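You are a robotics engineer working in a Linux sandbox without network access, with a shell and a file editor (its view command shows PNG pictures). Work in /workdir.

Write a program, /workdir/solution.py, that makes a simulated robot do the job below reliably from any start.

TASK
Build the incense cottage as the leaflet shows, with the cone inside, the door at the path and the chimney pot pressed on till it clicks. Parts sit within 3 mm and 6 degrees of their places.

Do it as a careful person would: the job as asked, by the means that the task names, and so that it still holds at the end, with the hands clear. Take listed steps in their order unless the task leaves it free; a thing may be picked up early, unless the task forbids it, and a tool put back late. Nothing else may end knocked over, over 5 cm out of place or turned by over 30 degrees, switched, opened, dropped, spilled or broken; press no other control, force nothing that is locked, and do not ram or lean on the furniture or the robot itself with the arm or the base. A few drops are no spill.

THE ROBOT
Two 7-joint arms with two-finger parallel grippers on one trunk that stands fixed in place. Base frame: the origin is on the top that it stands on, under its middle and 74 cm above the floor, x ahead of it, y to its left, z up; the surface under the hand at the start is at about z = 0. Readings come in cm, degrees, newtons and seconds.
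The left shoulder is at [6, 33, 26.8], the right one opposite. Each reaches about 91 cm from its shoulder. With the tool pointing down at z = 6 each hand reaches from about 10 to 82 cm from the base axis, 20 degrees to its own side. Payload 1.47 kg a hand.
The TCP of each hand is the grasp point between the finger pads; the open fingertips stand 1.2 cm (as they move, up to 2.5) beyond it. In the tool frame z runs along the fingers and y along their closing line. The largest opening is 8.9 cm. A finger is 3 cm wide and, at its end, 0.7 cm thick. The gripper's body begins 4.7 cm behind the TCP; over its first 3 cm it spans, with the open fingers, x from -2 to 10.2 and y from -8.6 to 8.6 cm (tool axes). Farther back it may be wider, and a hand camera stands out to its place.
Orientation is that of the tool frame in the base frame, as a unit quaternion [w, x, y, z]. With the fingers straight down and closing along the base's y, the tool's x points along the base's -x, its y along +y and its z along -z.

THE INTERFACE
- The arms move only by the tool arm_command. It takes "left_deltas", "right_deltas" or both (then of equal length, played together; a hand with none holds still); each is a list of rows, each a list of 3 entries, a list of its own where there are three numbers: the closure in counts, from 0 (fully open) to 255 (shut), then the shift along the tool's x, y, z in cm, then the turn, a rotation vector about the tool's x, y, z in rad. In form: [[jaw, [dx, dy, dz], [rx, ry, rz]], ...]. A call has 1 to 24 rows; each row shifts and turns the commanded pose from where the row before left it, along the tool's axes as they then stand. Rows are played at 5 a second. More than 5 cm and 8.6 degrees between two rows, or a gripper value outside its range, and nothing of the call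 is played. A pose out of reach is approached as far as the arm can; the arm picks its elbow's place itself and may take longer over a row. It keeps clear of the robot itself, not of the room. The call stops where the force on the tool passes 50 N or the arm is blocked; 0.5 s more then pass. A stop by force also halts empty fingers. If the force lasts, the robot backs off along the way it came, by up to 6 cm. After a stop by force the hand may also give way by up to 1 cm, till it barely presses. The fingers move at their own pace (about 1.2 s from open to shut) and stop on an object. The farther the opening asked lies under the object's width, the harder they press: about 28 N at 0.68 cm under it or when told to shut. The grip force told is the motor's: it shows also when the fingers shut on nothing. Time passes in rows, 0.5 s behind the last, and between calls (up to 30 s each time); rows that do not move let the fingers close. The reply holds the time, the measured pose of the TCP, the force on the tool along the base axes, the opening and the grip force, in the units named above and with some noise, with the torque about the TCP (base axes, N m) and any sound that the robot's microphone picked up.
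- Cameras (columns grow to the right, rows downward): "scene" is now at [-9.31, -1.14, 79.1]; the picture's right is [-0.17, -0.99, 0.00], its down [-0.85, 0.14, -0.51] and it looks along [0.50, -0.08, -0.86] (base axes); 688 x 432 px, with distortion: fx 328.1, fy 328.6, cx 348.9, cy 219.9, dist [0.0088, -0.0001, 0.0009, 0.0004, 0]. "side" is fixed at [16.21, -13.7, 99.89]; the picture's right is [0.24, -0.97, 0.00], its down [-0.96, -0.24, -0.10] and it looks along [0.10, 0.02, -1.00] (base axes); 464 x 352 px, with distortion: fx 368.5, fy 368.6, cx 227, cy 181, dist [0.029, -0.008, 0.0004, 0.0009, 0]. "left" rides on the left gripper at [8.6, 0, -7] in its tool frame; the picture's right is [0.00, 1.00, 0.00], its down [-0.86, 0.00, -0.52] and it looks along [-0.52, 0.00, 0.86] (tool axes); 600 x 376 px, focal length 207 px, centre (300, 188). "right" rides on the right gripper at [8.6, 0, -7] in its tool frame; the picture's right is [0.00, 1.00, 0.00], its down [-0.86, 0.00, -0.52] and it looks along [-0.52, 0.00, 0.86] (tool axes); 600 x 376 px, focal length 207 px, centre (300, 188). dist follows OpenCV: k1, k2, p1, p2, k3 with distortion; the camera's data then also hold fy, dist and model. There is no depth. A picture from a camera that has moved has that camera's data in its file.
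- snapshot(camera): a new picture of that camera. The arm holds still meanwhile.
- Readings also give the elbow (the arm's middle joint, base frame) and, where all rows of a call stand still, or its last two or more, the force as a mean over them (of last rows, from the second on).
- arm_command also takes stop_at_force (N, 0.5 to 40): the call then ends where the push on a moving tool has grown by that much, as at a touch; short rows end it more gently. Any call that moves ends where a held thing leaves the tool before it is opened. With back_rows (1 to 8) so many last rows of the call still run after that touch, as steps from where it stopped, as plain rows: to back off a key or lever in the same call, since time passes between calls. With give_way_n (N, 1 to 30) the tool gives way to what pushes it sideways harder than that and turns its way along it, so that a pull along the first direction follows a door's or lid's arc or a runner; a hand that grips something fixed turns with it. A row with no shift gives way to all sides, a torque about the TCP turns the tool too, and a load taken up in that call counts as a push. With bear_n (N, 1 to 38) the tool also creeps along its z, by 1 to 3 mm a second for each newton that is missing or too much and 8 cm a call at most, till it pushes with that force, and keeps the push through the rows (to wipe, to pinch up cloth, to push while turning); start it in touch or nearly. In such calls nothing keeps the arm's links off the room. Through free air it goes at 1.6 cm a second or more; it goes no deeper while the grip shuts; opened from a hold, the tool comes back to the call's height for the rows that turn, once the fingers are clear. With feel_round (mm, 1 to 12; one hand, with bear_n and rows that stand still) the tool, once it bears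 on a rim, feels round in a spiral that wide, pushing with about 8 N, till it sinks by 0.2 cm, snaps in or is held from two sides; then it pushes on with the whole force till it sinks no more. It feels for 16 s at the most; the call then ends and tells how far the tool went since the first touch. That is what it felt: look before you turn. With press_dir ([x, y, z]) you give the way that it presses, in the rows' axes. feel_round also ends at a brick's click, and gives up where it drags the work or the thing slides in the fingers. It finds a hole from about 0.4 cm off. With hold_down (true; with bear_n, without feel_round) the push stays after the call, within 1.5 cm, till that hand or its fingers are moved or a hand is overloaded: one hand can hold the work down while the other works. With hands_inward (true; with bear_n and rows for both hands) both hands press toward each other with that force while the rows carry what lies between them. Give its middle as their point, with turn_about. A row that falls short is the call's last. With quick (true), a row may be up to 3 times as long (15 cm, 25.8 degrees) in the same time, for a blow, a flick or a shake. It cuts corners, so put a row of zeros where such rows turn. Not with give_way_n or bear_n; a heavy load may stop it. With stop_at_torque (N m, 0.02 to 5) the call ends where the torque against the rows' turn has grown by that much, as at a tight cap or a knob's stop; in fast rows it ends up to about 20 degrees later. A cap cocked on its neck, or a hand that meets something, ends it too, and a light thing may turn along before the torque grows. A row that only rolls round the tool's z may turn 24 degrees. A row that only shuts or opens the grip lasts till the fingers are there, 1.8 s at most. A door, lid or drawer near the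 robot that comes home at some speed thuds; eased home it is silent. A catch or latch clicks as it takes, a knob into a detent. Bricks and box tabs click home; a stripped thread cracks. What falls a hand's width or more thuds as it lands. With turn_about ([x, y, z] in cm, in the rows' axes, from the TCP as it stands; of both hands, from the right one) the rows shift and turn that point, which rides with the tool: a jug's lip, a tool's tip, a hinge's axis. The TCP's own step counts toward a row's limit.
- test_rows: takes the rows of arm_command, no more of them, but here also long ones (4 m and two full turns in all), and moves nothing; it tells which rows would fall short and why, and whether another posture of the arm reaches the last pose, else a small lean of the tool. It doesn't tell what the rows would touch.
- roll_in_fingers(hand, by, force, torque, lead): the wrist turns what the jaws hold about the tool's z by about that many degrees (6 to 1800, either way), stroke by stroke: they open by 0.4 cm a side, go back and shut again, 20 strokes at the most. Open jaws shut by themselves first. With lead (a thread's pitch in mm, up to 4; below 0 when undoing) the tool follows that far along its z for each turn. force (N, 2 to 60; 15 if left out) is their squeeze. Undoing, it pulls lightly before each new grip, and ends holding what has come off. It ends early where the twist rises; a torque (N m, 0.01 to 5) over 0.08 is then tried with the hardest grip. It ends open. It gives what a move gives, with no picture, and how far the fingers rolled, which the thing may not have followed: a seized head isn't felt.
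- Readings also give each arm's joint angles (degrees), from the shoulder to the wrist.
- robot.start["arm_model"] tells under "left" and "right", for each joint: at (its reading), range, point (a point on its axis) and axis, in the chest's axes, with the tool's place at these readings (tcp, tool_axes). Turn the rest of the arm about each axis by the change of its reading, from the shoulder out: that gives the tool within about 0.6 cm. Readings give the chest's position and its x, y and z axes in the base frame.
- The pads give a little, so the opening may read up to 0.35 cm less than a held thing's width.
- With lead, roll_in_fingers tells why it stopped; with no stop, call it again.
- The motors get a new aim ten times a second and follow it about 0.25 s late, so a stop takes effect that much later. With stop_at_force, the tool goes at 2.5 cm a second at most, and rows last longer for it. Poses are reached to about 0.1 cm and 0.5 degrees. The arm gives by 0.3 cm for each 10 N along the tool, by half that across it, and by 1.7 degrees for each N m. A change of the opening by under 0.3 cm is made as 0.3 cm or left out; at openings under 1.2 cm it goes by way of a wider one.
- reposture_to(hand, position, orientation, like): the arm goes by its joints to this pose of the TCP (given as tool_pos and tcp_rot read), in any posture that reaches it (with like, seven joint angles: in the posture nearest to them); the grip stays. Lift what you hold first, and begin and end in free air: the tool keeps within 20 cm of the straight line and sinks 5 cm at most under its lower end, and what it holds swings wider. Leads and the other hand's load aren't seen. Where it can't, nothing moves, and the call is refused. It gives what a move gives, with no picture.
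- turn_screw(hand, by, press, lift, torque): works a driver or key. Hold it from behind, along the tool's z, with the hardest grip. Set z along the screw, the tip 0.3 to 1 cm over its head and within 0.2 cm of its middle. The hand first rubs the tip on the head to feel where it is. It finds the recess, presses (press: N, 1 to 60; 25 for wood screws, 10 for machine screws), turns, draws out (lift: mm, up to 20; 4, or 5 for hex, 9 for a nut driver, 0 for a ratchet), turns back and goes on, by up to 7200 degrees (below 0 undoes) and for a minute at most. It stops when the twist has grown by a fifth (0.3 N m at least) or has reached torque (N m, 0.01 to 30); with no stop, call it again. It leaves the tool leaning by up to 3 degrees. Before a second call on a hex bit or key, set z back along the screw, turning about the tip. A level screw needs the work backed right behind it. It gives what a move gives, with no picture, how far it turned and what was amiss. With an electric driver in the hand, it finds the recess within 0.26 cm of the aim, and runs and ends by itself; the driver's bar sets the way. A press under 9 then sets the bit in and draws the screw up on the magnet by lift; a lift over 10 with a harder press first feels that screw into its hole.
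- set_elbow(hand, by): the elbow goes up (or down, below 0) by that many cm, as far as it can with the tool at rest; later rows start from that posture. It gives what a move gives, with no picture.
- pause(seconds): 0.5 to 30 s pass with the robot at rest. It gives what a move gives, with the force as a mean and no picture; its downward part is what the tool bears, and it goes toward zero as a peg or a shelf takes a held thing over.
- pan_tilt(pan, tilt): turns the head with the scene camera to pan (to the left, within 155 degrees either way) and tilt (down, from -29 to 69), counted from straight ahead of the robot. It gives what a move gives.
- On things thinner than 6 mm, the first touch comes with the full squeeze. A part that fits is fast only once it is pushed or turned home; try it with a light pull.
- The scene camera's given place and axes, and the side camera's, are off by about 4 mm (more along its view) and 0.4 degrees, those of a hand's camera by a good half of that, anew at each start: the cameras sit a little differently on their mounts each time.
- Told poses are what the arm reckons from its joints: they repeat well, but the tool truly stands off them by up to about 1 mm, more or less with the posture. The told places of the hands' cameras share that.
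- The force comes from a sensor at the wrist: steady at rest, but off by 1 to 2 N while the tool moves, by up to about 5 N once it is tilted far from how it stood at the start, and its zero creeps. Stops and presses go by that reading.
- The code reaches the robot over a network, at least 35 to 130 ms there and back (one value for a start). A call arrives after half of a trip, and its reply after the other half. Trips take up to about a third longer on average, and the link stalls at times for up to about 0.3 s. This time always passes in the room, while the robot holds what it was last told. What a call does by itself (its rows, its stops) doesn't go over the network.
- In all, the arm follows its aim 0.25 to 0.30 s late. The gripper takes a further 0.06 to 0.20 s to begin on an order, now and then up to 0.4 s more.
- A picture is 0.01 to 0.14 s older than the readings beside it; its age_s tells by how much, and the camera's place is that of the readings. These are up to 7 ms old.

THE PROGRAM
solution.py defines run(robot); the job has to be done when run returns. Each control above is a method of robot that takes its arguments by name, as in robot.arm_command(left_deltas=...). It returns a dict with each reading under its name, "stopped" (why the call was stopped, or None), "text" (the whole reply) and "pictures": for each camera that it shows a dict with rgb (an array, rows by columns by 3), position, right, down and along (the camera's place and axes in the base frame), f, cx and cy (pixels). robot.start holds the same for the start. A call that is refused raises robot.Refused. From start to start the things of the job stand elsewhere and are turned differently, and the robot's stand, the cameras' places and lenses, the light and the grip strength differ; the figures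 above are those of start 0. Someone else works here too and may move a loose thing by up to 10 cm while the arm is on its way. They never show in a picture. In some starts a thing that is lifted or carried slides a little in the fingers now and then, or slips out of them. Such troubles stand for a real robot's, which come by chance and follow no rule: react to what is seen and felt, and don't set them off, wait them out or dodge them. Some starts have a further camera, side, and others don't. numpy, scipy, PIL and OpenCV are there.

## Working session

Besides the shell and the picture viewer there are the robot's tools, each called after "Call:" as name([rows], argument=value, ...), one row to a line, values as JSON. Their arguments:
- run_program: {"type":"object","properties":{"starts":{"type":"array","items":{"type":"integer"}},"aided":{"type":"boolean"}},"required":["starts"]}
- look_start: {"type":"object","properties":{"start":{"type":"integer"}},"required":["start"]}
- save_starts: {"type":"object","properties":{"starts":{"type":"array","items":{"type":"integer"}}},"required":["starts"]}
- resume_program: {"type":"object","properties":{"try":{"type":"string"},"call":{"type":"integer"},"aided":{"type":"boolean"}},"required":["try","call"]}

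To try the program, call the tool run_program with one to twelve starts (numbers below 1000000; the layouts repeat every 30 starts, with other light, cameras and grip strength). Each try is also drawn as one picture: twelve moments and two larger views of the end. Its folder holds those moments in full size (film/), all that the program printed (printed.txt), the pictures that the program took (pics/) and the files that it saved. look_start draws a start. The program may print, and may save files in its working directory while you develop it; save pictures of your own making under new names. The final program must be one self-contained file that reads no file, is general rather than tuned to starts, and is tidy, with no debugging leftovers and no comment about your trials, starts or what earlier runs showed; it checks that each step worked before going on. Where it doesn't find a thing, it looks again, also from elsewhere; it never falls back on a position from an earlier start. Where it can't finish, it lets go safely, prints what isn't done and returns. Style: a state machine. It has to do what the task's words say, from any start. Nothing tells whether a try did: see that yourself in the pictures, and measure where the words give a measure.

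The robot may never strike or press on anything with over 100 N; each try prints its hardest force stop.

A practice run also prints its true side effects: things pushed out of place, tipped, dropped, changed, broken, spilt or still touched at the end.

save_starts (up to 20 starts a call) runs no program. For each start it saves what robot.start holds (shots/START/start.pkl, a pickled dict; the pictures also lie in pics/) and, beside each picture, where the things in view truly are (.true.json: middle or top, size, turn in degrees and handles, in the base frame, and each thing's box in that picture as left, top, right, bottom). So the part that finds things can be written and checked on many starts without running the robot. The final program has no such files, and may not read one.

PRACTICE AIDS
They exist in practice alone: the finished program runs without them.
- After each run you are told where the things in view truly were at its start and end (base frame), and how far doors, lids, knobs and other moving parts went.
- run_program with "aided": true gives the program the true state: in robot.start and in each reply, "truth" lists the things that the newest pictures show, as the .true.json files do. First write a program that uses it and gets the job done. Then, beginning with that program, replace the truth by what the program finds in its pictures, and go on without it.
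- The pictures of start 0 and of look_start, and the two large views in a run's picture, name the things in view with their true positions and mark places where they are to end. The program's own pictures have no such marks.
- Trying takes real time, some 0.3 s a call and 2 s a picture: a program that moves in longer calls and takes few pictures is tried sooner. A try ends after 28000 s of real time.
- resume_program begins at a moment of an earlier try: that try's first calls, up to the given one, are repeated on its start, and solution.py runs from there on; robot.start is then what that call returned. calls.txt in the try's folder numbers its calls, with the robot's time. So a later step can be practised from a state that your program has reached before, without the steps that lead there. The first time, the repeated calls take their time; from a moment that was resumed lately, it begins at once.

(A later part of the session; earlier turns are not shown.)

```bash
cd /workdir && cat src/d_motion.py src/e_bench.py
```

```text
# -------------------------------------------------------------------- moving

DOWN = np.diag([-1.0, 1.0, -1.0])
STILL = [0.0, 0.0, 0.0]
WRIST = 24.7


def pointing_down(yaw):
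    return rot(Z, yaw) @ DOWN


def yaw_and_lean(at):
    """Split a tool's orientation into a yaw and, after it, a lean about a level axis (a rotation vector)."""
    axis = np.cross(-Z, at[:3, 2])
    lean = unit(axis) * np.radians(between(-Z, at[:3, 2]))
    return yaw_of(Rotation.from_rotvec(-lean).as_matrix() @ at[:3, :3] @ DOWN), lean


def blend(a, b, share):
    turn = Rotation.from_rotvec(share * rotvec(a[:3, :3].T @ b[:3, :3])).as_matrix()
    return pose(a[:3, 3] + share * (b[:3, 3] - a[:3, 3]), a[:3, :3] @ turn)


def at_height(at, z):
    return shifted(at, (z - at[2, 3]) * Z)


def raised(at, by):
    return shifted(at, by * Z)


def descent(goal, height):
    return [raised(goal, z) for z in np.linspace(height, 0, 5)[1:]]


def thin_way(poses):
    return [poses[k] for k in np.unique(np.linspace(0, len(poses) - 1, 8).round().astype(int))]


class Link:
    """The robot, its latest readings, and the sounds that it has heard."""

    def __init__(self, robot):
        self.robot, self.readings = robot, robot.start
        self.heard = []

    def call(self, control, **arguments):
        self.readings = getattr(self.robot, control)(**arguments)
        self.heard += re.findall("[a-z]+", str(self.readings.get("heard") or ""))
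        return self.readings


class Arm:
    """One arm with its hand and camera. aim is the pose that it was last told."""

    def __init__(self, link, name):
        self.link, self.name = link, name
        self.side = 1 if name == "left" else -1
        self.shoulder = np.array([6.0, 33.0 * self.side, 26.8])
        self.camera = Camera()
        self.aim = self.tool
        self.jaw = 0
        self.settled = False

    def reading(self, what):
        return self.link.readings[f"{self.name}_{what}"]

    @property
    def tool(self):
        w, x, y, z = self.reading("tcp_rot")
        return pose(self.reading("tool_pos"), Rotation.from_quat([x, y, z, w]).as_matrix())

    @property
    def opening(self):
        return self.reading("opening")

    @property
    def force(self):
        return np.array(self.reading("ft_force"))

    def rows(self, start, poses, step, turn):
        """Rows that lead from start through the poses, none longer than step and turn."""
        rows = []
        for goal in poses:
            distance, angle = apart(start, goal)
            count = max(1, int(np.ceil(max(distance / step, angle / turn) - 1e-6)))
            way = [blend(start, goal, k / count) for k in range(count + 1)]
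            for a, b in zip(way, way[1:]):
                move = inverse(a) @ b
                rows.append([self.jaw, move[:3, 3].tolist(), rotvec(move[:3, :3]).tolist()])
            start = goal
        return rows

    def play(self, rows, **options):
        return self.link.call("arm_command", **{self.name + "_deltas": rows}, **options)

    def follow(self, poses, step=3.0, turn=8.0, settle=False, **options):
        """Move through the poses. Gives why the move was stopped, or None."""
        rows = self.rows(self.aim, poses, step, turn) + [[self.jaw, STILL, STILL]] * (2 if settle else 0)
        for k in range(0, len(rows), 24):
            stopped = self.play(rows[k:k + 24], **options)["stopped"]
            if stopped:
                self.aim, self.settled = self.tool, False
                return stopped
        self.aim, self.settled = poses[-1], settle
        distance, angle = apart(self.aim, self.tool)
        if distance > 1.4 + 0.06 * norm(self.force) or angle > 6:
            log("SHORT", round(distance, 2), round(angle, 1))
            self.aim = self.tool
            return "fell short"
        if settle and angle < 2:
            self.aim = blend(self.aim, self.tool, 0.6)
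        return None

    def feel_round(self):
        """Feel for the hole with a held part that bears on its rim."""
        self.play([[self.jaw, STILL, STILL]] * 2, bear_n=8, feel_round=4, press_dir=(-self.tool[2, :3]).tolist())
        self.aim, self.settled = self.tool, False

    def wipe(self, shift):
        """Move by this shift while bearing down lightly."""
        self.play(self.rows(self.aim, [shifted(self.aim, shift)], 0.5, 1), bear_n=5)
        self.aim, self.settled = self.tool, False

    def lift_to(self, z):
        self.follow([at_height(self.aim, max(z, self.aim[2, 3]))])

    def keep_elbow_up(self):
        if self.reading("elbow")[2] < 40:
            try:
                self.link.call("set_elbow", hand=self.name, by=20)
                log("SET elbow", self.reading("elbow"))
            except self.link.robot.Refused:
                pass

    def leave_column(self):
        """Draw away from the arm's own column: close by it, the arm goes neither up nor down."""
        out = (self.tool[:3, 3] - self.shoulder) * (1, 1, 0)
        if norm(out) < 14:
            self.follow([shifted(self.tool, 1.5 * (unit(out) + Z))])

    def set_opening(self, opening):
        self.jaw = int(np.clip(round(255 * (1 - opening / FULL_OPENING)), 0, 255))
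        self.play([[self.jaw, STILL, STILL]])

    def look(self):
        if not self.settled:
            self.link.call("pause", seconds=0.5)
            self.settled = True
        data = self.link.robot.snapshot(camera=self.name)["pictures"][self.name]
        return Picture(data, self.camera, self.tool, self.opening)

    def polar(self, at):
        """A tool pose seen from the shoulder: bearing, radius and height of the wrist, roll, and lean.

        Roll is the tool's yaw less the bearing; the last joint allows it from about 0 to 360.
        """
        yaw, lean = yaw_and_lean(at)
        wrist = at[:3, 3] - WRIST * at[:3, 2] - self.shoulder
        bearing = np.degrees(np.arctan2(wrist[1], wrist[0]))
        return np.array([bearing, norm(wrist[:2]), at[2, 3], (yaw - bearing) % 360, *lean])

    def arc(self, start, goal, from_here=True):
        """Poses from start to goal that swing round the shoulder and keep the last joint within its range."""
        a, b = self.polar(start), self.polar(goal)
        if from_here:
            a[3] -= 360 * round((a[3] - 180 - self.side * self.reading("joint angles")[6]) / 360)
        turn = abs(b[0] + b[3] - a[0] - a[3]) + np.degrees(norm(b[4:] - a[4:]))
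        count = int(max(apart(start, goal)[0] / 2.7, turn / 7.5)) + 1
        poses = []
        for k in range(1, count + 1):
            bearing, radius, z, roll, *lean = a + (b - a) * k / count
            axes = Rotation.from_rotvec(lean).as_matrix() @ pointing_down(bearing + roll)
            poses.append(at_height(pose(self.shoulder + radius * rot(Z, bearing)[:, 0] + WRIST * axes[:, 2], axes), z))
        return poses

    def strain(self, at):
        """A cost for how near a pose is to the ends of the arm's reach or of the last joint's range."""
        stretch = norm(at[:3, 3] - WRIST * at[:3, 2] - self.shoulder)
        radius = norm((at[:3, 3] - self.shoulder)[:2])
        off_middle = abs(self.polar(at)[3] - 170)
        return ((max(0, stretch - 64) ** 2 + max(0, 26 - stretch) ** 2) / 12 + 2 * max(0, 20.5 - stretch) ** 2
                + max(0, 15 - radius) ** 2 / 3 + max(0, off_middle - 125) ** 2 / 150)

    def reaches(self, poses):
        """Whether the arm can follow these poses from where it is."""
        rows = self.rows(self.aim, poses, 100, 100)
        try:
            return "fall short" not in self.link.robot.test_rows(**{self.name + "_deltas": rows})["text"]
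        except self.link.robot.Refused:
            return False


# ----------------------------------------------------------------- the bench

ROUND = 10


class Thing:
    """A thing on the bench. It looks the same after a turn by period.

    at is its pose, where that is known; else last is its pose when it went missing, if it may still be there.
    seen is where its middle was seen last.
    """

    def __init__(self, name, shape, period, at=None):
        self.name, self.shape, self.period, self.at = name, shape, period, at
        self.last = self.seen = None
        self.placed = False

    @property
    def upright(self):
        return between(self.at[:3, 2], Z) < 1e-1

    def spins(self, step=None):
        return [flat(0, 0, 0, yaw) for yaw in range(0, 360, step or self.period)]

    def rests(self):
        """The poses in which it may be found standing, at x = y = 0."""
        return [flat(0, 0, RACK_TOP if self.shape in TABS else 0, yaw) for yaw in range(0, min(self.period, 180), 10)]

    def tumbles(self):
        """Poses of all kinds, with its middle over x = y = 0, in which it may have come to rest after a fall."""
        shape = self.shape
        if shape in TABS:
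            period = 90 if shape in OPENINGS else 360
            level = [rot(Z, yaw) @ rot(X, 90) for yaw in range(0, period, 10)]
            leaning = [rot(Z, yaw) @ rot(X, lean) @ rot(Y, spin) for lean in (0, 22, 45, 68)
                       for yaw in range(0, 360 if lean else 180, 20) for spin in range(0, period, 45)]
            rests = [*itertools.product(level, (0, 2.2, 8.8)), *itertools.product(leaning, (0, 1.2, 2.4))]
        else:
            turns = [rot(Z, yaw) @ rot(X, lean) @ rot(Z, spin) for lean in (0, 20, 45, 70, 90, 120, 150, 180)
                     for yaw in range(0, 360, 20 if lean % 180 else 360)
                     for spin in range(0, self.period, 45 if lean % 180 else 15)]
            rests = itertools.product(turns, np.arange(0, 10, 2.2) if shape is ROOF else np.arange(0, 16, 0.8))
        return [resting(shape, turn, (0, 0, z)) for turn, z in rests]

    def flips(self):
        """Turns about its middle after which its outline is much the same."""
        turns = [rot(Y, angle) for angle in (90, 180, 270) if self.shape in (CUP, POT, *OPENINGS)]
        turns += [rot(X, angle) for angle in (90, 270) if self.shape in (CUP, POT)]
        return [pose()] + [pose(self.shape.middle, turn) @ pose(-self.shape.middle) for turn in turns]


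STRAIGHT = [(0, 0, 2.3, 0), (0, 0, 1.6, 0)]
CORNER_BY_CORNER = [(0, 0, 8.6, 0), (-0.3, 0, 7.8, 8), (-0.3, 0, 6.6, 8), (0.2, 0, 6.6, 8), (0.3, 0, 6.0, 0),
                    (0, 0, 5.7, 0), (0, 0, 1.6, 0)]


def from_aside(y):
    return [(0, y, 8.6, 0), (0, y, 1.6, 0), (0, 0, 1.6, 0)]


class Seat:
    """A place for a part on a host. The part comes in through the entry's steps: x, y, z and a lean about y."""

    def __init__(self, host, local, entry=STRAIGHT):
        self.host, self.local = host, local
        level = inverse(local) @ flat(*local[:3, 3], yaw_of(local))
        self.entry = [level @ pose((x, y, z), rot(Y, lean)) @ inverse(level) for x, y, z, lean in entry]

    @property
    def at(self):
        return self.host.at @ self.local

    @property
    def firm(self):
        """Whether it is a hole in the base or in a rack, whose rim bears being rubbed on."""
        return self.host.shape in (BASE, *RACKS) and self.local[2, 3] <= BASE_TOP


class Part(Thing):
    """A part with its seat in the cottage. It is gripped across width, the fingertips at the height tips."""

    def __init__(self, name, shape, period, seat, width, tips):
        super().__init__(name, shape, period)
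        self.seat, self.width, self.tips = seat, width, tips

    @property
    def near_seat(self):
        return self.seat.host.at is not None and norm(self.at[:3, 3] - self.seat.at[:3, 3]) < 2


SURE, FOUND, STILL_THERE = 0.75, 0.6, 0.45
SEATED = 0.3


def is_free(shape, at, others):
    """Whether none of the other things is in the way of this pose."""
    points = carry(at, shape.middle + 0.7 * (thin_out(shape.skin, 60) - shape.middle))
    return all((other.depth(carry(inverse(other_at), points)) < 0.1).mean() < 0.35 for other, other_at in others)


def is_borne(shape, at, others):
    """Whether this pose touches the table or one of the other things."""
    return lowest(shape, at) < 0.6 or any(gap(shape, at, *other) < 0.6 for other in others)


def judge(pictures, shape, guesses, others, sigma, frame=None):
    """Fit a shape from each of the guesses; gives the best evidence (0 if nothing is seen), and that pose."""
    fits = [fit(pictures, shape, guess, others, sigma, frame) for guess in guesses]
    return max(((evidence(pictures, shape, at, others) or 0, at) for at in fits), key=first, default=(0, None))


class Bench:
    """What is known of the things on the bench. The parts are listed in the leaflet's order."""

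    def __init__(self):
        self.table = Thing("table", TABLE, 360, pose())
        self.base = base = Thing("base", BASE, 360)
        self.racks = [Thing("rack", shape, 360) for shape in RACKS]
        self.leaflet_foot = None
        x, y = HOUSE

        def on_base(name, shape, u, v, yaw, entry=STRAIGHT, tips=3.9):
            return Part(name, shape, 180, Seat(base, flat(u, v, BASE_TOP, yaw), entry), THICK, tips)

        cup = Part("burner cup", CUP, ROUND, Seat(base, flat(x, y, BASE_TOP - 0.9, 0)), 2.76, 1.1)
        roof = Part("roof", ROOF, 180, Seat(base, flat(x, y, BASE_TOP + WALL_HEIGHT - 0.6, 0)), 2.6, 4.5)
        self.parts = [
            cup,
            Part("incense cone", CONE, ROUND, Seat(cup, flat(0, 0, 1.5, 0)), 1.4, 0.95),
            on_base("two-window wall", WINDOW_WALL, x, y + 3.55, 0),
            on_base("outer end wall", END_WALL, x - 4.75, y, 90, from_aside(0.3)),
            on_base("inner end wall", END_WALL, x + 4.75, y, 90, from_aside(-0.3)),
            on_base("door wall", DOOR_WALL, x, y - 3.55, 0, CORNER_BY_CORNER),
            roof,
            Part("chimney pot", POT, ROUND, Seat(roof, flat(0, 0, 6.4, 0)), 2.4, 0.5),
            on_base("short fir", SHORT_FIR, 7.6, -2.5, 0, tips=2.6),
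            on_base("tall fir", TALL_FIR, 6.8, 4.0, 0, tips=4.4)]
        self.things = [base, *self.racks, *self.parts]

    def known(self, *but):
        """Shape and pose of each thing whose pose is known, but for some."""
        return [(thing.shape, thing.at) for thing in self.things if thing.at is not None and thing not in but]

    def leaflet(self):
        return [(LEAFLET, pose((self.leaflet_foot, 0, 0)))] if self.leaflet_foot else []

    def obstacles(self, *but):
        missing = [thing for thing in self.things if thing.at is None and thing.last is not None and thing not in but]
        return self.known(*but) + [(thing.shape, thing.last) for thing in missing] + self.leaflet()

    def unknown(self):
        """The stretches of bench on both sides of the kit, where other things may stand."""
        ys = [y for shape, at in self.known() for y in carry(at, shape.corners)[:, 1]] or [0]
        return [(UNKNOWN, flat(30, max(ys) + 2, 0, 0)), (UNKNOWN, flat(30, min(ys) - 2, 0, 180))]

    def move(self, thing, at):
        """Note a thing's new pose, or None; the parts that are built onto it go along."""
        thing.at, thing.last = at, thing.last if thing.at is None else thing.at
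        if at is not None:
            thing.seen = carry(at, thing.shape.middle)
        for part in self.parts:
            if part.placed and part.seat.host is thing:
                self.move(part, None if at is None else part.seat.at)

    def square_up(self, part):
        """Spin a round part's frame so that its grasps run along and across the nearest straight thing."""
        _, at = min(((shape.depth(carry(inverse(at), part.at[:3, 3])), at) for shape, at in self.known(part)
                     if shape not in (CUP, CONE, POT)), key=first)
        part.at = part.at @ flat(0, 0, 0, yaw_of(inverse(part.at) @ at))

    def refit(self, thing, pictures):
        """Look for a thing near its last pose. Gives whether it is there, or None if that place is not in view.

        Heights are measured only where the pictures can tell them: of a wide thing, or from several places.
        """
        others = self.known(thing)
        if evidence(pictures, thing.shape, thing.at, others) is None:
            return None
        sigma = ANYHOW if not thing.upright else UPRIGHT if thing is self.base or len(pictures) > 1 else STANDING
        score, at = judge(pictures, thing.shape, [thing.at], others, sigma)
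        log("refit", thing.name, round(score, 2), (at[:3, 3] - thing.at[:3, 3]).round(2), round(apart(at, thing.at)[1], 1))
        if score > STILL_THERE:
            self.move(thing, at)
        return score > STILL_THERE

    def search(self, thing, pictures, rests, sigma, count, reach):
        """Likely poses of a thing on the bench, within reach of where it was last seen."""
        low, high = np.array([-4, -62]), np.array([(self.leaflet_foot or 64) + 1, 38])
        if thing.seen is not None:
            low, high = np.maximum(low, thing.seen[:2] - reach), np.minimum(high, thing.seen[:2] + reach)
        others = self.known(thing)
        poses = Search(pictures, thing.shape, others + self.leaflet()).poses(rests, low, high, sigma, count)
        return [at for at in poses if is_free(thing.shape, at, others)]

    def find(self, thing, pictures, reach=np.inf):
        """Search for a thing that stands. Other missing parts of its colour that turn up are noted too."""
        rivals = [thing] if thing is self.base else [p for p in self.parts if p.shape.colour == thing.shape.colour]
        for guess in self.search(thing, pictures, thing.rests(), STANDING, 3 + len(rivals), reach):
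            missing = {other.shape: other for other in reversed(rivals) if other.at is None}
            if missing and is_free(thing.shape, guess, self.known()):
                guesses = [guess @ spin for spin in thing.spins(180)] if thing.period == 360 else [guess]
                score, at, shape = max(((*judge(pictures, shape, guesses, self.known(), UPRIGHT), shape)
                                        for shape in missing), key=first)
                log("candidate", thing.name, round(score, 2), at[:3, 3].round(1))
                if score > (FOUND if missing[shape].seen is None else SURE) and is_free(shape, at, self.known()):
                    self.move(missing[shape], at)

    def find_fallen(self, part, pictures, reach):
        """Search for a part that may lie in any way."""
        others = self.known(part)
        guesses = self.search(part, pictures, part.tumbles(), ANYHOW, 8, reach)[:4] + [part.at] * (part.at is not None)
        fits = [judge(pictures, part.shape, [guess @ flip], others, ANYHOW) for guess in guesses for flip in part.flips()]
        score, at = max((fit for fit in fits if is_borne(part.shape, fit[1], others)), key=first, default=(0, None))
        log("fallen", part.name, round(score, 2), at is not None and (carry(at, part.shape.middle).round(1), round(between(at[:3, 2], Z))))
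        self.move(part, at if score > FOUND else None)

    def check_seat(self, part, pictures):
        """Whether a part is in its seat. If it is not, its pose is measured anew, as far as that can be done."""
        goal, others = part.seat.at, self.known(part)
        seated = judge(pictures, part.shape, [goal], others, IN_SEAT)[0]
        guesses = [goal @ pose(0.5 * Z, rot(Y, lean)) for lean in (-15, 0, 15)] + [goal]
        score, at = judge(pictures, part.shape, guesses, others, ANYHOW)
        distance = norm(carry(at, part.shape.middle) - carry(goal, part.shape.middle))
        close = distance < SEATED and between(at[:3, 2], Z) < 5
        part.placed = seated > STILL_THERE and (close or seated > score - 0.08)
        log("seat" if part.placed else "UNSEATED", part.name, round(seated, 2), round(score, 2), round(distance, 2), round(between(at[:3, 2], Z), 1))
        self.move(part, at if score > STILL_THERE and not part.placed else goal)
        return part.placed

    def check_built(self, pictures):
        """Check the parts that are built in, as far as they show. The cup lies hidden round the cone."""
        for part in self.parts[1:]:
            if part.placed and part.at is not None and evidence(pictures, part.shape, part.at, self.known(part)) is not None:
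                self.check_seat(part, pictures)

    def sort_walls(self, walls, pictures):
        """Tell these walls apart by their faces: of the poses found, each gets the one that matches best."""
        places = [wall.at for wall in walls if wall.at is not None]
        matches = [face_match(pictures, at, [known for known in self.known() if known[1] is not at]) for at in places]
        log("faces", [np.round(list(m.values()), 2) for m in matches])
        order = max(itertools.permutations(walls, len(places)),
                    key=lambda order: sum(match[wall.shape] for wall, match in zip(order, matches)))
        for wall in walls:
            self.move(wall, places[order.index(wall)] if wall in order else None)
        for wall in order:
            self.refit(wall, pictures)

    def find_rack(self, rack, pictures):
        """A rack is sought under the plates that stand in it."""
        guesses = [flat(*part.at[:2, 3], 0, yaw_of(part.at)) @ spin @ pose(-y * Y)
                   for part in self.parts if part.shape in TABS and part.at is not None and part.upright and not part.placed
                   for y, length in RACKS[rack.shape] if 0 < length - TABS[part.shape] < 0.3 for spin in part.spins()]
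        votes = [sum(distance < 1 and angle < 20 for distance, angle in (apart(a, b) for b in guesses)) for a in guesses]
        score, at = judge(pictures, rack.shape, [g for g, v in zip(guesses, votes) if v == max(votes)], self.known(), UPRIGHT)
        log("rack", votes, round(score, 2))
        if score > STILL_THERE:
            rack.at = at

    def update(self, pictures, held=None, reach=np.inf):
        """Check all things against the pictures, and search for those that are missing."""
        for thing in self.things:
            if thing.at is not None and not thing.placed and self.refit(thing, pictures) is False:
                self.move(thing, None)
        if self.base.at is None:
            self.find(self.base, pictures)
        self.check_built(pictures)
        missing = [part for part in self.parts if part.at is None and part is not held and self.base.at is not None]
        for part in sorted(missing, key=lambda part: -part.shape.radius):
            part.placed = False
            if part.at is None:
                self.find(part, pictures, reach)
        self.sort_walls([part for part in missing if part.shape in OPENINGS], pictures)
        for part in missing:
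            if part.at is None and part.seen is not None:
                self.find_fallen(part, pictures, reach)
        for rack in self.racks:
            if rack.at is None:
                self.find_rack(rack, pictures)

    def find_leaflet(self, pictures):
        """The leaflet's foot is where the bench turns pale, beyond the base."""
        xs = np.arange(carry(self.base.at, BASE.corners)[:, 0].max() + 2, 70, 0.25)
        points = np.array([[(x, self.base.at[1, 3] + y, 0) for y in range(-12, 13)] for x in xs])
        pale, seen = 0, 0
        for picture in pictures:
            pixels = picture.project(points)
            pale = pale + (picture.at(picture.colour("pale"), pixels) * picture.shows(pixels)).sum(axis=1)
            seen = seen + picture.shows(pixels).sum(axis=1)
        beyond = np.flatnonzero(pale > 0.4 * seen + 1)
        self.leaflet_foot = xs[beyond[0]] if len(beyond) else xs[-1]
```

```bash
cd /workdir && cat src/f_plan.py
```

```text
# ------------------------------------------------------------------ planning

PAD = 3.0

# Where a lying part can be gripped: the grip's yaw, its width, its height on the part, and the half thickness there.
HOLDS = {WINDOW_WALL: [(90, 8.4, 4.3, 0.45), (0, THICK, 5.0, 4.2)], DOOR_WALL: [(90, 8.4, 4.3, 0.45), (0, THICK, 5.0, 4.2)],
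         END_WALL: [(90, 8.0, 4.3, 0.45), (0, THICK, 5.0, 4.0)],
         TALL_FIR: [(90, 3.6, 2.95, 0.45), (90, 2.55, 5.9, 0.45), (0, THICK, 3.5, 1.2)],
         SHORT_FIR: [(90, 2.8, 1.95, 0.45), (90, 2.0, 3.9, 0.45), (0, THICK, 2.3, 1.0)],
         CUP: [(0, 2.76, 0, 1.3)], CONE: [(0, 1.3, 0, 0.55)], POT: [(0, 2.35, 0, 1.1)],
         ROOF: [(0, 2.6, 6.2, 1.0), (90, 2.6, 6.2, 1.0)]}

# How the parts can lie on the table.
LYING = {CUP: [rot(X, 90)], CONE: [rot(X, 100)], POT: [rot(X, 90)], ROOF: [rot(Y, 90), rot(X, 122)],
         **{shape: [rot(X, 90), rot(Y, 90 if shape in OPENINGS else 101)] for shape in TABS}}


class Grasp:
    """A way to hold a part: the tool's pose in the part's frame, and the opening with which the hand comes and goes.

    A makeshift grasp only serves to set the part down somewhere else.
    """

    def __init__(self, tool, width, play=1.2, makeshift=True, cost=0):
        self.tool, self.width, self.makeshift, self.cost = tool, width, makeshift, cost
        self.opening = min(FULL_OPENING, width + play)


FIST = Grasp(pose(), 0, 0)


def over_axis(spin, tilt, width, height, from_corner):
    """A tool pose, tilted about its closing line.

    The pads' front edges cross the part's axis at a height, and that far from their lower corner.
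    """
    axes = spin[:3, :3] @ DOWN @ rot(Y, tilt)
    tip = np.array([-np.sign(axes[2, 0]) * (PAD / 2 - from_corner), 0, tip_reach(width)])
    return pose(height * Z - axes @ tip, axes)


def plain_grasps(part):
    """Grasps from the part's top, with which it can be fitted."""
    for tilt in (0, 15, -15, 30, -30, 45, -45):
        slope = abs(np.sin(np.radians(tilt)))
        from_corner = min(PAD / 2, 0.2 / max(slope, 0.01))
        for spin in part.spins({ROUND: 20, 180: 90 if part.shape is ROOF else 180}[part.period]):
            tool = over_axis(spin, tilt, part.width, part.tips + from_corner * slope, from_corner)
            yield Grasp(tool, part.width, 1.6 if part.period == ROUND else 2.0, makeshift=False)


def righting_grasps(part, at):
    """Slanting grasps that clear the table both where the part lies and where it stands."""
    spins = [0]
    if part.period == ROUND:
        spins = range(0, 180, 20) if abs(at[2, 2]) > 0.95 else [yaw_of(pose(turn=np.outer(at[2, :3], X)))]
    for (yaw, width, height, half), angle in itertools.product(HOLDS[part.shape], (22, 30, 36, 41, 45, 49, 54, 60, 68)):
        sin, cos = np.sin(np.radians(angle)), np.cos(np.radians(angle))
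        beyond = min(PAD / 2, (half - 0.12) / cos)
        for spin, half_turn, sign in itertools.product(spins, (0, 180), (1, -1)):
            tool = over_axis(flat(0, 0, 0, yaw + spin + half_turn), sign * angle, width,
                             max(height, PAD * sin + 0.15) - beyond * sin, PAD - beyond)
            yield Grasp(tool, width)


def loose_grasps(part):
    """Grasps from above of a part that lies in any way, wherever the pads find two faces opposite each other."""
    shape, down = part.shape, -part.at[2, :3]
    lines = [X, Y, Z]
    if part.period == ROUND:
        lines = [Z, unit(np.cross(Z, down))] if abs(down[2]) < 0.95 else [rot(Z, yaw) @ X for yaw in range(0, 180, 30)]
    floor = ((shape.corners - shape.middle) @ down).max() - 0.15
    ways = [(line, along) for line in lines if abs(line @ down) < 0.75
            for along in [rot(line, tilt) @ unit(down - (down @ line) * line) for tilt in range(-60, 61, 15)]
            + [axis for axis in (X, Y, Z, -X, -Y, -Z) if abs(axis @ line) < 1e-6 and axis @ down > 0.7]]
    for (line, along), aside in itertools.product(ways, np.arange(-4, 5) * min(1, shape.radius / 4)):
        axes = np.column_stack([np.cross(line, along), line, along])
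        points = (shape.skin - shape.middle) @ axes - aside * X
        points = points[np.abs(points[:, 0]) < PAD / 2]
        if len(points):
            slope = down @ axes
            depth = min(points[:, 2].max() - 0.15, points[:, 2].min() + PAD,
                        (floor - aside * slope[0] - PAD / 2 * abs(slope[0])) / slope[2])
            points = points[points[:, 2] < depth - 0.3]
        if len(points):
            low, high = points[:, 1].min(), points[:, 1].max()
            left, right = (points[np.abs(points[:, 1] - y) < 0.03][:, ::2].mean(axis=0) for y in (low, high))
            if norm(left - right) < 0.5 and abs(left[0]) < PAD / 2 - 0.3 and 0.8 < high - low < FULL_OPENING - 0.4:
                tool = pose(shape.middle + axes @ (aside, (low + high) / 2, depth - tip_reach(high - low)), axes)
                if gap(hand(high - low + 0.4), tool, shape, pose()) > 0.05:
                    for roll in (0, 180):
                        yield Grasp(tool @ flat(0, 0, 0, roll), high - low, cost=0.5 + 0.2 * aside ** 2)


Plan = collections.namedtuple("Plan", "cost grasp seat spin")


class Planner:
    """Chooses grasp and seat for a part, and ways that keep clear of the things on the bench."""

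    def __init__(self, bench, arm):
        self.bench, self.arm = bench, arm
        self.failed = []

    def effort(self, tool, grasp):
        """A cost for the tool's tilt, for the arm's strain, and for the likeness to poses that have failed."""
        alike = sum(norm(tool[:3, 3] - other[:3, 3]) < 4 and apart(tool, other)[1] < 25 for other in self.failed)
        return (between(tool[:3, 2], -Z) / (30 if grasp.makeshift else 17)) ** 2 + self.arm.strain(tool) + 18 * alike

    def crowding(self, tool, grasp, part, at):
        """A cost for how near the hand comes to other things; it may come close to those that the part touches."""
        shape, cost = hand(grasp.opening), 0
        if lowest(hand(grasp.width), tool) < -0.05 or gap(hand(grasp.opening, False), tool, *KEEP_OUT) < 0.3:
            return np.inf
        for other, other_at in self.bench.obstacles(part) + ROBOT:
            room = gap(shape, tool, other, other_at)
            if room < ROOMY:
                touched = gap(part.shape, at, other, other_at) < 0.15
                if room < (0.03 if touched else 0.25):
                    return np.inf
                cost += 0 if touched and other in (BASE, CUP, ROOF, *RACKS) else 2 * (ROOMY - room) ** 2
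        return cost + sum(max(0, -gap(shape, tool, *zone)) for zone in self.bench.unknown())

    def way(self, start, goal, opening, load=None, from_here=True):
        """Poses from start to goal: up, across at the least height that is clear, and down.

        A load is a part and the tool's pose in its frame.
        """
        moving = [(hand(opening), pose())] + ([(load[0].shape, inverse(load[1]))] if load else [])
        obstacles = self.bench.obstacles(*(load[:1] if load else ())) + self.bench.unknown() + [(TABLE, pose())]
        least = max(start[2, 3], goal[2, 3])
        for z in np.arange(least, max(least, 36) + 1, 1.5):
            across = [at_height(start, z)] + self.arm.arc(at_height(start, z), at_height(goal, z), from_here)
            if all(gap(shape, tool @ in_tool, *obstacle) > 1.2
                   for tool in across for shape, in_tool in moving for obstacle in obstacles):
                break
        return across + [goal]

    def lifted_clear(self, tool, opening):
        """The tool's pose, raised till the hand is well clear of all things."""
        while any(gap(hand(opening), tool, *obstacle) < ROOMY for obstacle in self.bench.obstacles()):
            tool = shifted(tool, 1.5 * Z)
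        return tool

    def free_places(self, part, turns):
        """Seats on the table, clear of other things, for the part turned in these ways; the nearest first."""
        shape, others = part.shape, self.bench.obstacles(part) + self.bench.unknown() + ROBOT
        places = np.array([(x, y + self.bench.base.at[1, 3], 1) for x in range(12, 54, 3) for y in range(-30, 31, 3)])
        room = np.min([other.depth(carry(inverse(at), places)) for other, at in others], axis=0)
        for place in sorted(places[room > min(shape.radius, 3) + 2.5], key=lambda place: norm(place - part.at[:3, 3])):
            for turn in turns:
                at = resting(shape, turn, place - Z)
                if all(gap(shape, at, *other) > 1.5 for other in others):
                    yield Seat(self.bench.table, at)

    def stands(self, part):
        """Seats where a part can stand for a while: free slots in the racks, or free places on the table."""
        if part.shape in TABS:
            seats = [Seat(rack, pose((0, y, RACK_TOP))) for rack in self.bench.racks if rack.at is not None
                     for y, length in RACKS[rack.shape] if length > TABS[part.shape]]
            return [seat for seat in seats if all(gap(part.shape, seat.at, *other) > 1 for other in self.bench.known(part, seat.host))]
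        turns = [rot(Z, yaw) for yaw in range(0, part.period, 45)]
        return list(itertools.islice(self.free_places(part, turns), 12 * len(turns)))

    def beds(self, part, stands):
        """Seats on the table where a part lies such that the hand has room to stand it up."""
        def handy(seat):
            return any(self.effort(tool, grasp) < 6 and self.crowding(tool, grasp, part, seat.at) < 2
                       for grasp in grasps for tool in [seat.at @ grasp.tool])

        seats = []
        for lying in LYING[part.shape]:
            grasps = [grasp for grasp in righting_grasps(part, pose(turn=lying)) if self.best_end(part, grasp, stands)]
            turns = [rot(Z, yaw) @ lying for yaw in range(0, 360, 30)]
            seats += itertools.islice(filter(handy, self.free_places(part, turns)), 24 if grasps else 0)
        return seats

    def best_end(self, part, grasp, seats):
        """The cheapest way to set the part down with this grasp, or None."""
        ends = sorted((Plan(self.effort(tool, grasp), grasp, seat, spin)
                       for seat in seats for spin in part.spins(20 if part.period == ROUND else None)
                       for tool in [seat.at @ spin @ grasp.tool] if tool[2, 2] < -0.25), key=first)
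        best = None
        for end in ends:
            if best and (best.cost < end.cost + 0.5 or end.cost > ends[0].cost + 2):
                break
            at = end.seat.at @ end.spin
            drop = 0 if at[2, 2] > 0.9 else np.clip(0.1 - lowest(hand(grasp.width), at @ grasp.tool), 0, 1)
            cost = end.cost + 3 * drop + self.crowding(raised(at, drop) @ grasp.tool, grasp, part, raised(at, drop))
            if cost < (best.cost if best else np.inf):
                best = end._replace(cost=cost)
        return best

    def best_plan(self, part, grasps, seats, limit):
        """The cheapest plan that brings the part to one of the seats, or None."""
        picks = [(grasp.cost + self.effort(tool, grasp), grasp, tool)
                 for grasp in grasps for tool in [part.at @ grasp.tool] if tool[2, 2] < -0.25]
        best = None
        for cost, grasp, tool in sorted(picks, key=first):
            if cost > limit - 0.3:
                break
            cost += self.crowding(tool, grasp, part, part.at)
            end = cost < limit and self.best_end(part, grasp, seats)
            if end and cost + end.cost < limit:
                best, limit = end, cost + end.cost
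        return best and best._replace(cost=limit)

    def plan(self, part):
        """A plan for a part: straight to its seat; else to where it stands, or at least lies handier, to be gripped anew."""
        plan = self.best_plan(part, plain_grasps(part), [part.seat], 35)
        if plan:
            return plan
        grasps, stands = [*plain_grasps(part), *righting_grasps(part, part.at), *loose_grasps(part)], self.stands(part)
        return self.best_plan(part, grasps, stands, 35) or self.best_plan(part, grasps, self.beds(part, stands), 60)

    def slides(self, part):
        """Level shifts of a part that meet nothing, each with a cost for how near other things it ends."""
        shape, slides = part.shape, []
        others = [other for other in self.bench.obstacles(part) + self.bench.unknown() + ROBOT + [KEEP_OUT]
                  if highest(*other) > lowest(shape, part.at) + 0.3]
        overlaps = [min(0, gap(shape, part.at, *other)) - 0.15 for other in others]
        for yaw in range(0, 360, 15):
            for length in range(1, 11):
                at = shifted(part.at, length * rot(Z, yaw) @ X)
                if any(gap(shape, at, *other) < overlap for other, overlap in zip(others, overlaps)):
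                    break
                room = np.array([other.depth(carry(inverse(other_at) @ at, shape.middle)) for other, other_at in others])
                if length > 2:
                    slides.append(((np.maximum(9 - room, 0) ** 2).sum() / 4 + length / 2, (at - part.at)[:3, 3]))
        return sorted(slides, key=first)

    def drags(self, part):
        """Ways to drag a part into the open under the shut fingertips: first and last tool pose, the cheapest first."""
        drags, slides = [], self.slides(part)[:30:3]
        for yaw, height in itertools.product(range(0, 360, 30), np.array([0, -0.4, 0.4]) * part.shape.radius):
            start = pose(carry(part.at, part.shape.middle + height * Z) + tip_reach(0) * Z, pointing_down(yaw))
            while gap(hand(0), start, part.shape, part.at) < 0:
                start = raised(start, 0.15)
            for cost, shift in slides if self.crowding(start, FIST, part, part.at) < np.inf else ():
                tools = [shifted(start, share * shift) for share in np.linspace(0, 1, 4)]
                cost += max(self.effort(tool, FIST) + self.crowding(tool, FIST, part, part.at) for tool in tools)
                drags.append((cost + abs(height), start, tools[-1]))
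        return [(start, end) for cost, start, end in sorted(drags, key=first) if cost < np.inf]
```

```bash
cd /workdir && cat src/g_task.py
```

```text
# ------------------------------------------------------------------- the job

HIGH = 33.0

# How a held part may be off, along the pads, across them and upward.
SLID = (0.025, 0.1, 0.3, 0.01, 0.001, 0.015)
SWUNG = (0.15, 0.1, 0.5, 0.01, 0.15, 0.015)

# Where a part is tried next when it meets a rim, along the pads and across them.
OFFSETS = [(0, 0), (0, 0), (0.15, 0), (-0.15, 0), (0, 0.15), (0, -0.15), (0.35, 0), (-0.35, 0)]


class Builder:
    """The state machine. Each state is a method that does one step, checks it, and gives the next state."""

    def __init__(self, robot):
        self.link = Link(robot)
        self.arm, self.idle_arm = Arm(self.link, "right"), Arm(self.link, "left")
        self.bench = Bench()
        self.planner = Planner(self.bench, self.arm)
        self.pictures = []
        self.part = self.grasp = self.seat = self.spin = self.gripped = self.in_hand = None
        self.holding = self.clicked = False
        self.tries = collections.Counter()

    def run(self):
        state = self.make_room
        while state:
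            state = state()

    # ---- helpers

    def again(self, step, limit):
        """Count a try of this step for the present part; gives whether it is still allowed."""
        self.tries[self.part, step] += 1
        return self.tries[self.part, step] <= limit

    def way_to(self, goal):
        load = (self.part, self.in_hand) if self.holding else None
        return self.planner.way(self.arm.aim, goal, self.arm.opening, load)

    def travel(self, goal):
        """Gives whether the hand got there."""
        stopped = self.arm.follow(self.way_to(goal), settle=True)
        if not stopped and apart(self.arm.tool, goal)[0] > 0.4:
            stopped = self.arm.follow([goal], settle=True)
        distance, angle = apart(self.arm.tool, goal)
        if stopped or distance > 0.6 or angle > 3:
            log("TRAVEL FAILED", stopped, distance, angle)
            self.arm.aim = self.arm.tool
            self.arm.leave_column()
            return False
        self.arm.keep_elbow_up()
        return True

    def views_round(self, point, height, rolls=(50, 135, 220, 305)):
        """Tool poses for a look down at a point, from several sides."""
        x, y, _ = point - self.arm.shoulder
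        turns = [pointing_down(np.degrees(np.arctan2(y, x)) + roll)
                 for roll in sorted(rolls, reverse=self.arm.polar(self.arm.aim)[3] > 180)]
        views = [at_height(pose(point - 3 * turn[:, 0], turn), height) for turn in turns]
        return [self.planner.lifted_clear(view, self.arm.opening) for view in views]

    def high_views(self):
        """Tool poses for a look over the whole bench, about the base if its place is known."""
        middle = -12 if self.bench.base.at is None else self.bench.base.at[1, 3]
        return [pose((x, middle + y, HIGH), pointing_down(yaw)) for x, y, yaw in
                ((40, 0, 180), (36, -26, 150), (34, 20, 220), (34, -10, 100), (34, 10, 270))]

    def close_views(self):
        """Tool poses for a closer look at each quarter of the bench, from other sides with each search."""
        middle, roll = self.high_views()[0][1, 3], 70 + (110 + 75 * self.tries[self.part, "survey"]) % 220
        return [view for x, y in ((24, -18), (44, -18), (44, 20), (24, 20))
                for view in self.views_round(np.array([x, middle + y, 0]), 20, [roll])]

    def look_from(self, views):
        """Pictures from those of the views that the arm can take up."""
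        for view in views:
            if self.arm.reaches(thin_way(self.way_to(view))) and self.travel(view):
                picture = self.arm.look()
                if self.holding:
                    picture.cover(self.part.shape, picture.tool @ inverse(self.in_hand), 15)
                yield picture

    def rise(self, at):
        """How far over its grasp the fingers are clear of the part at this pose."""
        tips = lowest(hand(self.grasp.opening, False), at @ self.grasp.tool)
        return highest(self.part.shape, at) - tips + 2.5

    def hover(self):
        return max(7, self.rise(self.part.at))

    def measure(self, pictures):
        """Fit the part anew. Gives how far it is from where it was thought, or None if it is not there."""
        part, before = self.part, self.part.at
        if not self.bench.refit(part, pictures):
            return None
        if part.period == ROUND:
            part.at = pose(part.at[:3, 3], turn_onto(before[:3, 2], part.at[:3, 2]) @ before[:3, :3])
        return apart(before, part.at)[0]

    def still_holds(self):
        self.holding = self.arm.opening > self.grasp.width - 0.55
        return self.holding

    def place(self, step=pose()):
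        """The tool's pose with the held part in its seat, or at a step of its entry."""
        return self.seat.at @ step @ self.spin @ self.in_hand

    def shortfall(self):
        return self.arm.tool[2, 3] - self.place()[2, 3]

    def pads(self):
        """A frame where the pads grip, with axes along them, across them, and upward."""
        tool = self.arm.tool
        across = unit(tool[:3, 1] * (1, 1, 0))
        return pose(carry(tool, (tip_reach(self.arm.opening) - 0.8) * Z), np.column_stack([np.cross(across, Z), across, Z]))

    def held_pose(self, picture):
        """The held part's pose: as gripped, slid down or swung. The less it has moved, the likelier a fit is."""
        gripped, pads = picture.tool @ inverse(self.gripped), self.pads()
        slides = [raised(gripped, -z) for z in (0, 0.35, 0.7, 1.1, 1.5, 2.0)]
        swings = [nudged(at, pads, (0, 0, 0, 0, angle, 0)) for at in slides[::2] for angle in (-0.3, 0, 0.3)]
        rated = []
        for guesses, sigma, doubt in (slides, SLID, 0), (swings, SWUNG, 0.06):
            for guess in guesses:
                score, at = judge([picture], self.part.shape, [guess], (), sigma, pads)
                distance, angle = apart(at, gripped)
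                rated.append((score - doubt - 0.06 * distance - 0.012 * angle, at))
        score, at = max(rated, key=first)
        log("in hand", round(score, 2), (pads[:3, :3].T @ (carry(at, self.part.shape.middle) - carry(gripped, self.part.shape.middle))).round(2), np.degrees(pads[:3, :3].T @ rotvec(at[:3, :3] @ gripped[:3, :3].T)).round(1))
        return at

    # ---- states: getting to know the bench

    def make_room(self):
        """Lift both hands, and put the idle one aside."""
        idle = self.idle_arm
        self.arm.lift_to(HIGH)
        idle.lift_to(HIGH)
        idle.follow(idle.arc(idle.aim, pose((24, 64, HIGH), pointing_down(240))))
        return self.find_base

    def find_base(self):
        """Look down on the bench, from one place after another, till the base shows."""
        base = self.bench.base
        for picture in self.look_from(self.high_views()):
            picture.balance()
            base.at = base.seen = None
            self.bench.find(base, [picture])
            if base.at is not None:
                return self.calibrate
        return self.give_up("the base was not found")

    def calibrate(self):
        """Look at the base from four sides, to learn how the hand's camera sits."""
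        arm, base = self.arm, self.bench.base
        pictures = list(self.look_from(self.views_round(base.at[:3, 3], 17)))
        others = self.bench.known(base)
        if len(pictures) > 2:
            at = calibrate(arm.camera, pictures, base.at, others)
            score = min(evidence([picture], BASE, at, others) or 0 for picture in pictures)
            log("calibrated", arm.name, arm.camera.correction.round(3), arm.camera.grey.round(), round(score, 2))
            if score > FOUND:
                self.bench.move(base, at)
                self.pictures = pictures
                return self.survey
        arm.camera = Camera()
        return self.find_base if self.again("calibrate", 3) else self.give_up("the camera could not be calibrated")

    def survey(self):
        """Look over the bench and bring what is known up to date; look from more places while a thing is missing."""
        bench, pictures, held = self.bench, self.pictures, self.part if self.holding else None
        rounds = [self.high_views()[:3], self.high_views()[3:]]
        if held:
            held.at = held.last = None
        else:
            rounds += [self.views_round(self.arm.tool[:3, 3], 24), self.close_views()]
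            self.arm.lift_to(24)
            self.arm.set_opening(FULL_OPENING)
        for views, reach in zip(rounds, (20, 20, np.inf, np.inf)):
            pictures += self.look_from(views)
            if not pictures:
                continue
            if bench.leaflet_foot is None:
                bench.find_leaflet(pictures)
            bench.update(pictures, held, reach)
            if all(thing.at is not None or thing is held for thing in [bench.base, *bench.parts]):
                break
        self.pictures = []
        if bench.base.at is None:
            return self.give_up("the base was not found")
        return self.carry if held else self.choose

    # ---- states: fetching a part

    def choose(self):
        """Take up the next part in the leaflet's order."""
        self.part = next((part for part in self.bench.parts if not part.placed or (part.shape is POT and not self.clicked)), None)
        if self.part is None:
            return self.inspect
        if self.part.placed:
            return self.press
        if not self.again("choose", 16):
            return self.give_up(f"the {self.part.name} could not be put in place")
        if self.part.at is None:
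            return self.survey if self.again("survey", 3) else self.give_up(f"the {self.part.name} was not found")
        return self.plan if self.part.upright and not self.part.near_seat else self.examine

    def examine(self):
        """Look from close by at a part that has fallen, or may have left its seat, to learn just how it lies."""
        part = self.part
        middle = carry(part.at, part.shape.middle)
        pictures = list(self.look_from(self.views_round(middle, middle[2] + 12)))
        if pictures and part.near_seat and self.bench.refit(self.bench.base, pictures) and self.bench.check_seat(part, pictures):
            return self.choose
        if pictures:
            self.bench.find_fallen(part, pictures, 2.5)
        self.pictures = pictures
        return self.survey if part.at is None else self.plan

    def plan(self):
        """Choose a grasp and a seat such that the arm reaches both where the part is and where it goes."""
        part, arm = self.part, self.arm
        if part.period == ROUND:
            self.bench.square_up(part)
        plan = self.again("plan", 60) and self.planner.plan(part)
        if not plan:
            return self.drag
        _, self.grasp, self.seat, self.spin = plan
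        self.in_hand = self.grasp.tool
        pick = part.at @ self.in_hand
        over = raised(pick, self.hover())
        there = thin_way(self.planner.way(arm.aim, over, self.grasp.opening)) + descent(pick, self.hover())
        back = thin_way(self.planner.way(over, self.place(self.seat.entry[0]), self.grasp.width, (part, self.in_hand), False))
        log("option", round(plan.cost, 1), self.seat.host.name, self.seat.at[:3, 3].round(), "makeshift" * self.grasp.makeshift, "tilts", round(between(pick[:3, 2], -Z)), round(between(self.place()[:3, 2], -Z)), "rolls", arm.polar(pick)[3].round(), arm.polar(self.place())[3].round())
        if arm.reaches(there + back + [self.place()]):
            return self.approach
        self.planner.failed.append(self.place() if arm.reaches(there) else pick)
        return self.plan

    def drag(self):
        """No grasp has room where the part lies: drag it into the open under the shut fingertips."""
        part, arm = self.part, self.arm
        arm.set_opening(0)
        for start, end in self.planner.drags(part)[:10] if self.again("drag", 4) else ():
            over = raised(start, part.shape.radius + 2)
            log("DRAG", start[:3, 3].round(1), end[:3, 3].round(1))
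            if arm.reaches(thin_way(self.way_to(over)) + [start, end]) and self.travel(over):
                arm.follow([raised(start, -1)], step=0.3, stop_at_force=3)
                if apart(arm.tool, start)[0] < 1.2:
                    arm.wipe((end - start)[:3, 3])
                log("dragged", arm.tool[:3, 3], arm.force)
                arm.follow([at_height(arm.aim, over[2, 3])], step=1)
                self.planner.failed.append(start)
                self.bench.move(part, None)
                self.pictures = []
                return self.survey
        return self.give_up(f"the hand cannot get at the {part.name}")

    def approach(self):
        """Hover over the part and measure it from there."""
        part, arm = self.part, self.arm
        pick = part.at @ self.grasp.tool
        arrived = self.travel(raised(pick, self.hover()))
        if arrived:
            arm.set_opening(self.grasp.opening)
        if not (arrived and arm.reaches(descent(pick, self.hover()))):
            log("NO DESCENT")
            self.planner.failed.append(pick)
            arm.leave_column()
            return self.choose
        self.pictures = ([] if part.upright else self.pictures) + [arm.look()]
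        moved = self.measure(self.pictures)
        if moved is None:
            self.bench.move(part, None)
            self.pictures = []
            return self.survey
        return self.take if moved < 0.6 else self.choose

    def take(self):
        """Go down round the part, measure it once more, grip it and lift it."""
        part, arm = self.part, self.arm
        pick = part.at @ self.grasp.tool
        over = raised(pick, self.rise(part.at))
        stopped = (arm.follow([at_height(pick, arm.aim[2, 3]), raised(over, -1.5)], step=1.5)
                   or arm.follow([pick], step=0.4, settle=True, stop_at_force=6))
        moved = None if stopped else self.measure(self.pictures + [arm.look()])
        self.pictures = []
        if moved is not None and moved < 0.5:
            pick = part.at @ self.grasp.tool
            if apart(pick, arm.tool)[0] > 0.12:
                arm.follow([pick], step=0.2, settle=True, stop_at_force=6)
            self.gripped = self.in_hand = inverse(part.at) @ arm.tool
            arm.set_opening(0)
            log("gripped", arm.opening, arm.reading("ft_force"), (inverse(self.in_hand) @ self.grasp.tool)[:3, 3].round(3))
            if -0.45 < arm.opening - self.grasp.width < 0.25:
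                self.holding, self.clicked = True, self.clicked and part.shape is not POT
                self.tries[part, "insert"] = 0
                arm.follow([raised(arm.aim, 1.5)], step=0.5)
                return self.carry
            arm.set_opening(self.grasp.opening)
        log("TAKE FAILED", stopped, moved)
        self.planner.failed.append(pick)
        self.bench.move(part, None)
        if arm.follow([over]):
            arm.leave_column()
        return self.survey

    def carry(self):
        """Bring the part to just over its seat."""
        if not self.still_holds():
            return self.lost
        arrived = self.seat.host.at is not None and self.travel(self.place(self.seat.entry[0]))
        if not self.still_holds():
            return self.lost
        if arrived:
            return self.align
        return self.survey if self.again("carry", 3) else self.give_up(f"the {self.part.name} could not be brought over")

    def lost(self):
        """The part has slipped out: let it come to rest, then look for it."""
        log("LOST", self.part.name, self.arm.tool[:3, 3])
        self.part.at, self.part.last, self.part.seen = None, None, self.arm.tool[:3, 3]
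        self.link.call("pause", seconds=2)
        return self.survey

    # ---- states: fitting a part

    def align(self):
        """Measure the seat, and how the part sits in the fingers."""
        part, bench = self.part, self.bench
        picture = self.arm.look()
        part.at = picture.tool @ inverse(self.in_hand)
        hosts = [bench.base] * (self.seat is part.seat) + [self.seat.host] * (self.seat.host.shape in (ROOF, *RACKS))
        if any(bench.refit(host, [picture]) is False for host in hosts):
            return self.survey if self.again("align", 3) else self.give_up(f"the seat of the {part.name} is not seen")
        self.in_hand = inverse(self.held_pose(picture)) @ picture.tool
        return self.insert

    def insert(self):
        """Lower the part till it touches, and feel whether it went in."""
        part, arm, seat = self.part, self.arm, self.seat
        offset = self.pads()[:3, :3] @ (*OFFSETS[self.tries[part, "insert"]], 0)
        above, *entry, place = [shifted(self.place(step), offset) for step in [*seat.entry, pose()]]
        self.link.heard.clear()
        arm.follow([above], step=1, settle=True)
        stopped = (arm.follow(entry, step=0.25, turn=1.5, settle=True, stop_at_force=4)
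                   or arm.follow([raised(place, 1.2), raised(place, -1.8)], step=0.16, stop_at_force=6))
        log("insert", bool(stopped), "short", (self.pads()[:3, :3].T @ (arm.tool[:3, 3] - place[:3, 3])).round(2), self.link.heard)
        if self.still_holds() and seat.firm and SEATED < self.shortfall() < 1.4:
            arm.feel_round()
            log("FELT", (self.pads()[:3, :3].T @ (arm.tool[:3, 3] - place[:3, 3])).round(2))
        self.clicked |= part.shape is POT and "snap" in self.link.heard
        if not self.still_holds():
            return self.lost
        if abs(self.shortfall()) < SEATED or seat.host is self.bench.table:
            return self.release
        return self.settle if self.shortfall() < 2 else self.retry

    def settle(self):
        """The hand stopped too high or too low: look whether the part is in its seat, and has slid in the fingers."""
        goal = self.seat.at @ self.spin
        score, at = judge([self.arm.look()], self.part.shape, [raised(goal, z) for z in (0, 0.4, 0.85)],
                          self.bench.known(self.part), SWUNG, self.pads())
        log("over seat", round(score, 2), (self.pads()[:3, :3].T @ (at[:3, 3] - goal[:3, 3])).round(2))
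        return self.release if score > STILL_THERE and apart(at, goal)[0] < 1.5 * SEATED else self.retry

    def retry(self):
        """Lift the part off, to try a little aside."""
        above = self.place(self.seat.entry[0])
        self.arm.follow([at_height(self.arm.aim, above[2, 3]), above], step=1, settle=True)
        if not self.still_holds():
            return self.lost
        return self.align if self.again("insert", len(OFFSETS) - 1) else self.give_up(f"the {self.part.name} does not go in")

    def release(self):
        """Let go and draw back."""
        part, arm, seat = self.part, self.arm, self.seat
        arm.set_opening(self.grasp.opening)
        self.holding = False
        self.bench.move(part, seat.at @ self.spin)
        arm.follow([raised(arm.aim, self.rise(part.at))], step=1.5, settle=True)
        return self.verify

    def verify(self):
        """Look at the part from two sides, to see that it stands in its seat, and its neighbours in theirs."""
        part, arm, bench = self.part, self.arm, self.bench
        roll, middle = arm.polar(arm.aim)[3], carry(part.at, part.shape.middle)
        views = self.views_round(middle, middle[2] + 11, [roll + 70 * np.sign(180 - roll)])
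        pictures = [arm.look(), *self.look_from(views)]
        if self.seat is not part.seat:
            return self.choose if bench.refit(part, pictures) else self.survey
        bench.refit(bench.base, pictures)
        bench.check_built(pictures)
        bench.check_seat(part, pictures)
        return self.choose

    def press(self):
        """Press the pot on with the shut fingertips, harder and harder, till it clicks."""
        part, arm = self.part, self.arm
        top = pose(carry(part.at, (POT.corners[:, 2].max() + tip_reach(0)) * Z), pointing_down(yaw_and_lean(arm.aim)[0]))
        self.travel(raised(top, 2.5))
        arm.set_opening(0)
        arm.follow([raised(top, 0.7)], step=1, settle=True)
        self.link.heard.clear()
        idle = arm.force
        arm.follow([raised(top, -0.5)], step=0.12, stop_at_force=3)
        touch = arm.tool
        while not self.link.heard and (arm.force - idle)[2] < 40 and arm.aim[2, 3] > top[2, 3] - 3.5:
            drift = (arm.tool - touch)[:3, 3] * (1, 1, 0)
            stopped = arm.follow([shifted(arm.aim, -0.2 * Z - 0.7 * drift)], step=0.1)
            log("press", (arm.tool - top)[:3, 3].round(2), arm.force - idle, self.link.heard)
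            if stopped:
                break
        self.clicked = "snap" in self.link.heard
        arm.follow([at_height(top, arm.aim[2, 3] + 1.5), raised(top, 3)], step=0.5, settle=True)
        return self.choose if self.clicked or self.again("press", 2) else self.give_up("the chimney pot did not click")

    # ---- states: the end

    def inspect(self):
        """Look at the cottage from two sides; a part that is not in its place is fitted anew."""
        bench = self.bench
        self.arm.lift_to(24)
        self.arm.set_opening(FULL_OPENING)
        pictures = list(self.look_from(self.views_round(bench.base.at[:3, 3], 24, (90, 180, 270))))
        if not pictures or not bench.refit(bench.base, pictures):
            return self.survey if self.again("inspect", 2) else self.give_up("the cottage could not be looked over")
        bench.check_built(pictures)
        return self.finish if all(part.placed for part in bench.parts) else self.choose

    def give_up(self, why):
        """Set down what is held, and say what is left undone."""
        arm = self.arm
        if self.holding:
            self.part.at = arm.tool @ inverse(self.in_hand)
            for seat in itertools.islice(self.planner.free_places(self.part, [self.part.at[:3, :3]]), 10):
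                over = raised(seat.at @ self.in_hand, self.part.shape.radius + 1)
                if arm.reaches(thin_way(self.way_to(over))) and self.travel(over):
                    break
            arm.follow([at_height(arm.aim, 0)], step=0.4, stop_at_force=5)
            arm.set_opening(self.grasp.opening)
        left = [part.name for part in self.bench.parts if not part.placed]
        print(f"Not done: {why}." + (f" Not in place: {', '.join(left)}." if left else ""))
        return self.finish

    def finish(self):
        self.arm.lift_to(HIGH)
        return None


def run(robot):
    Builder(robot).run()
```

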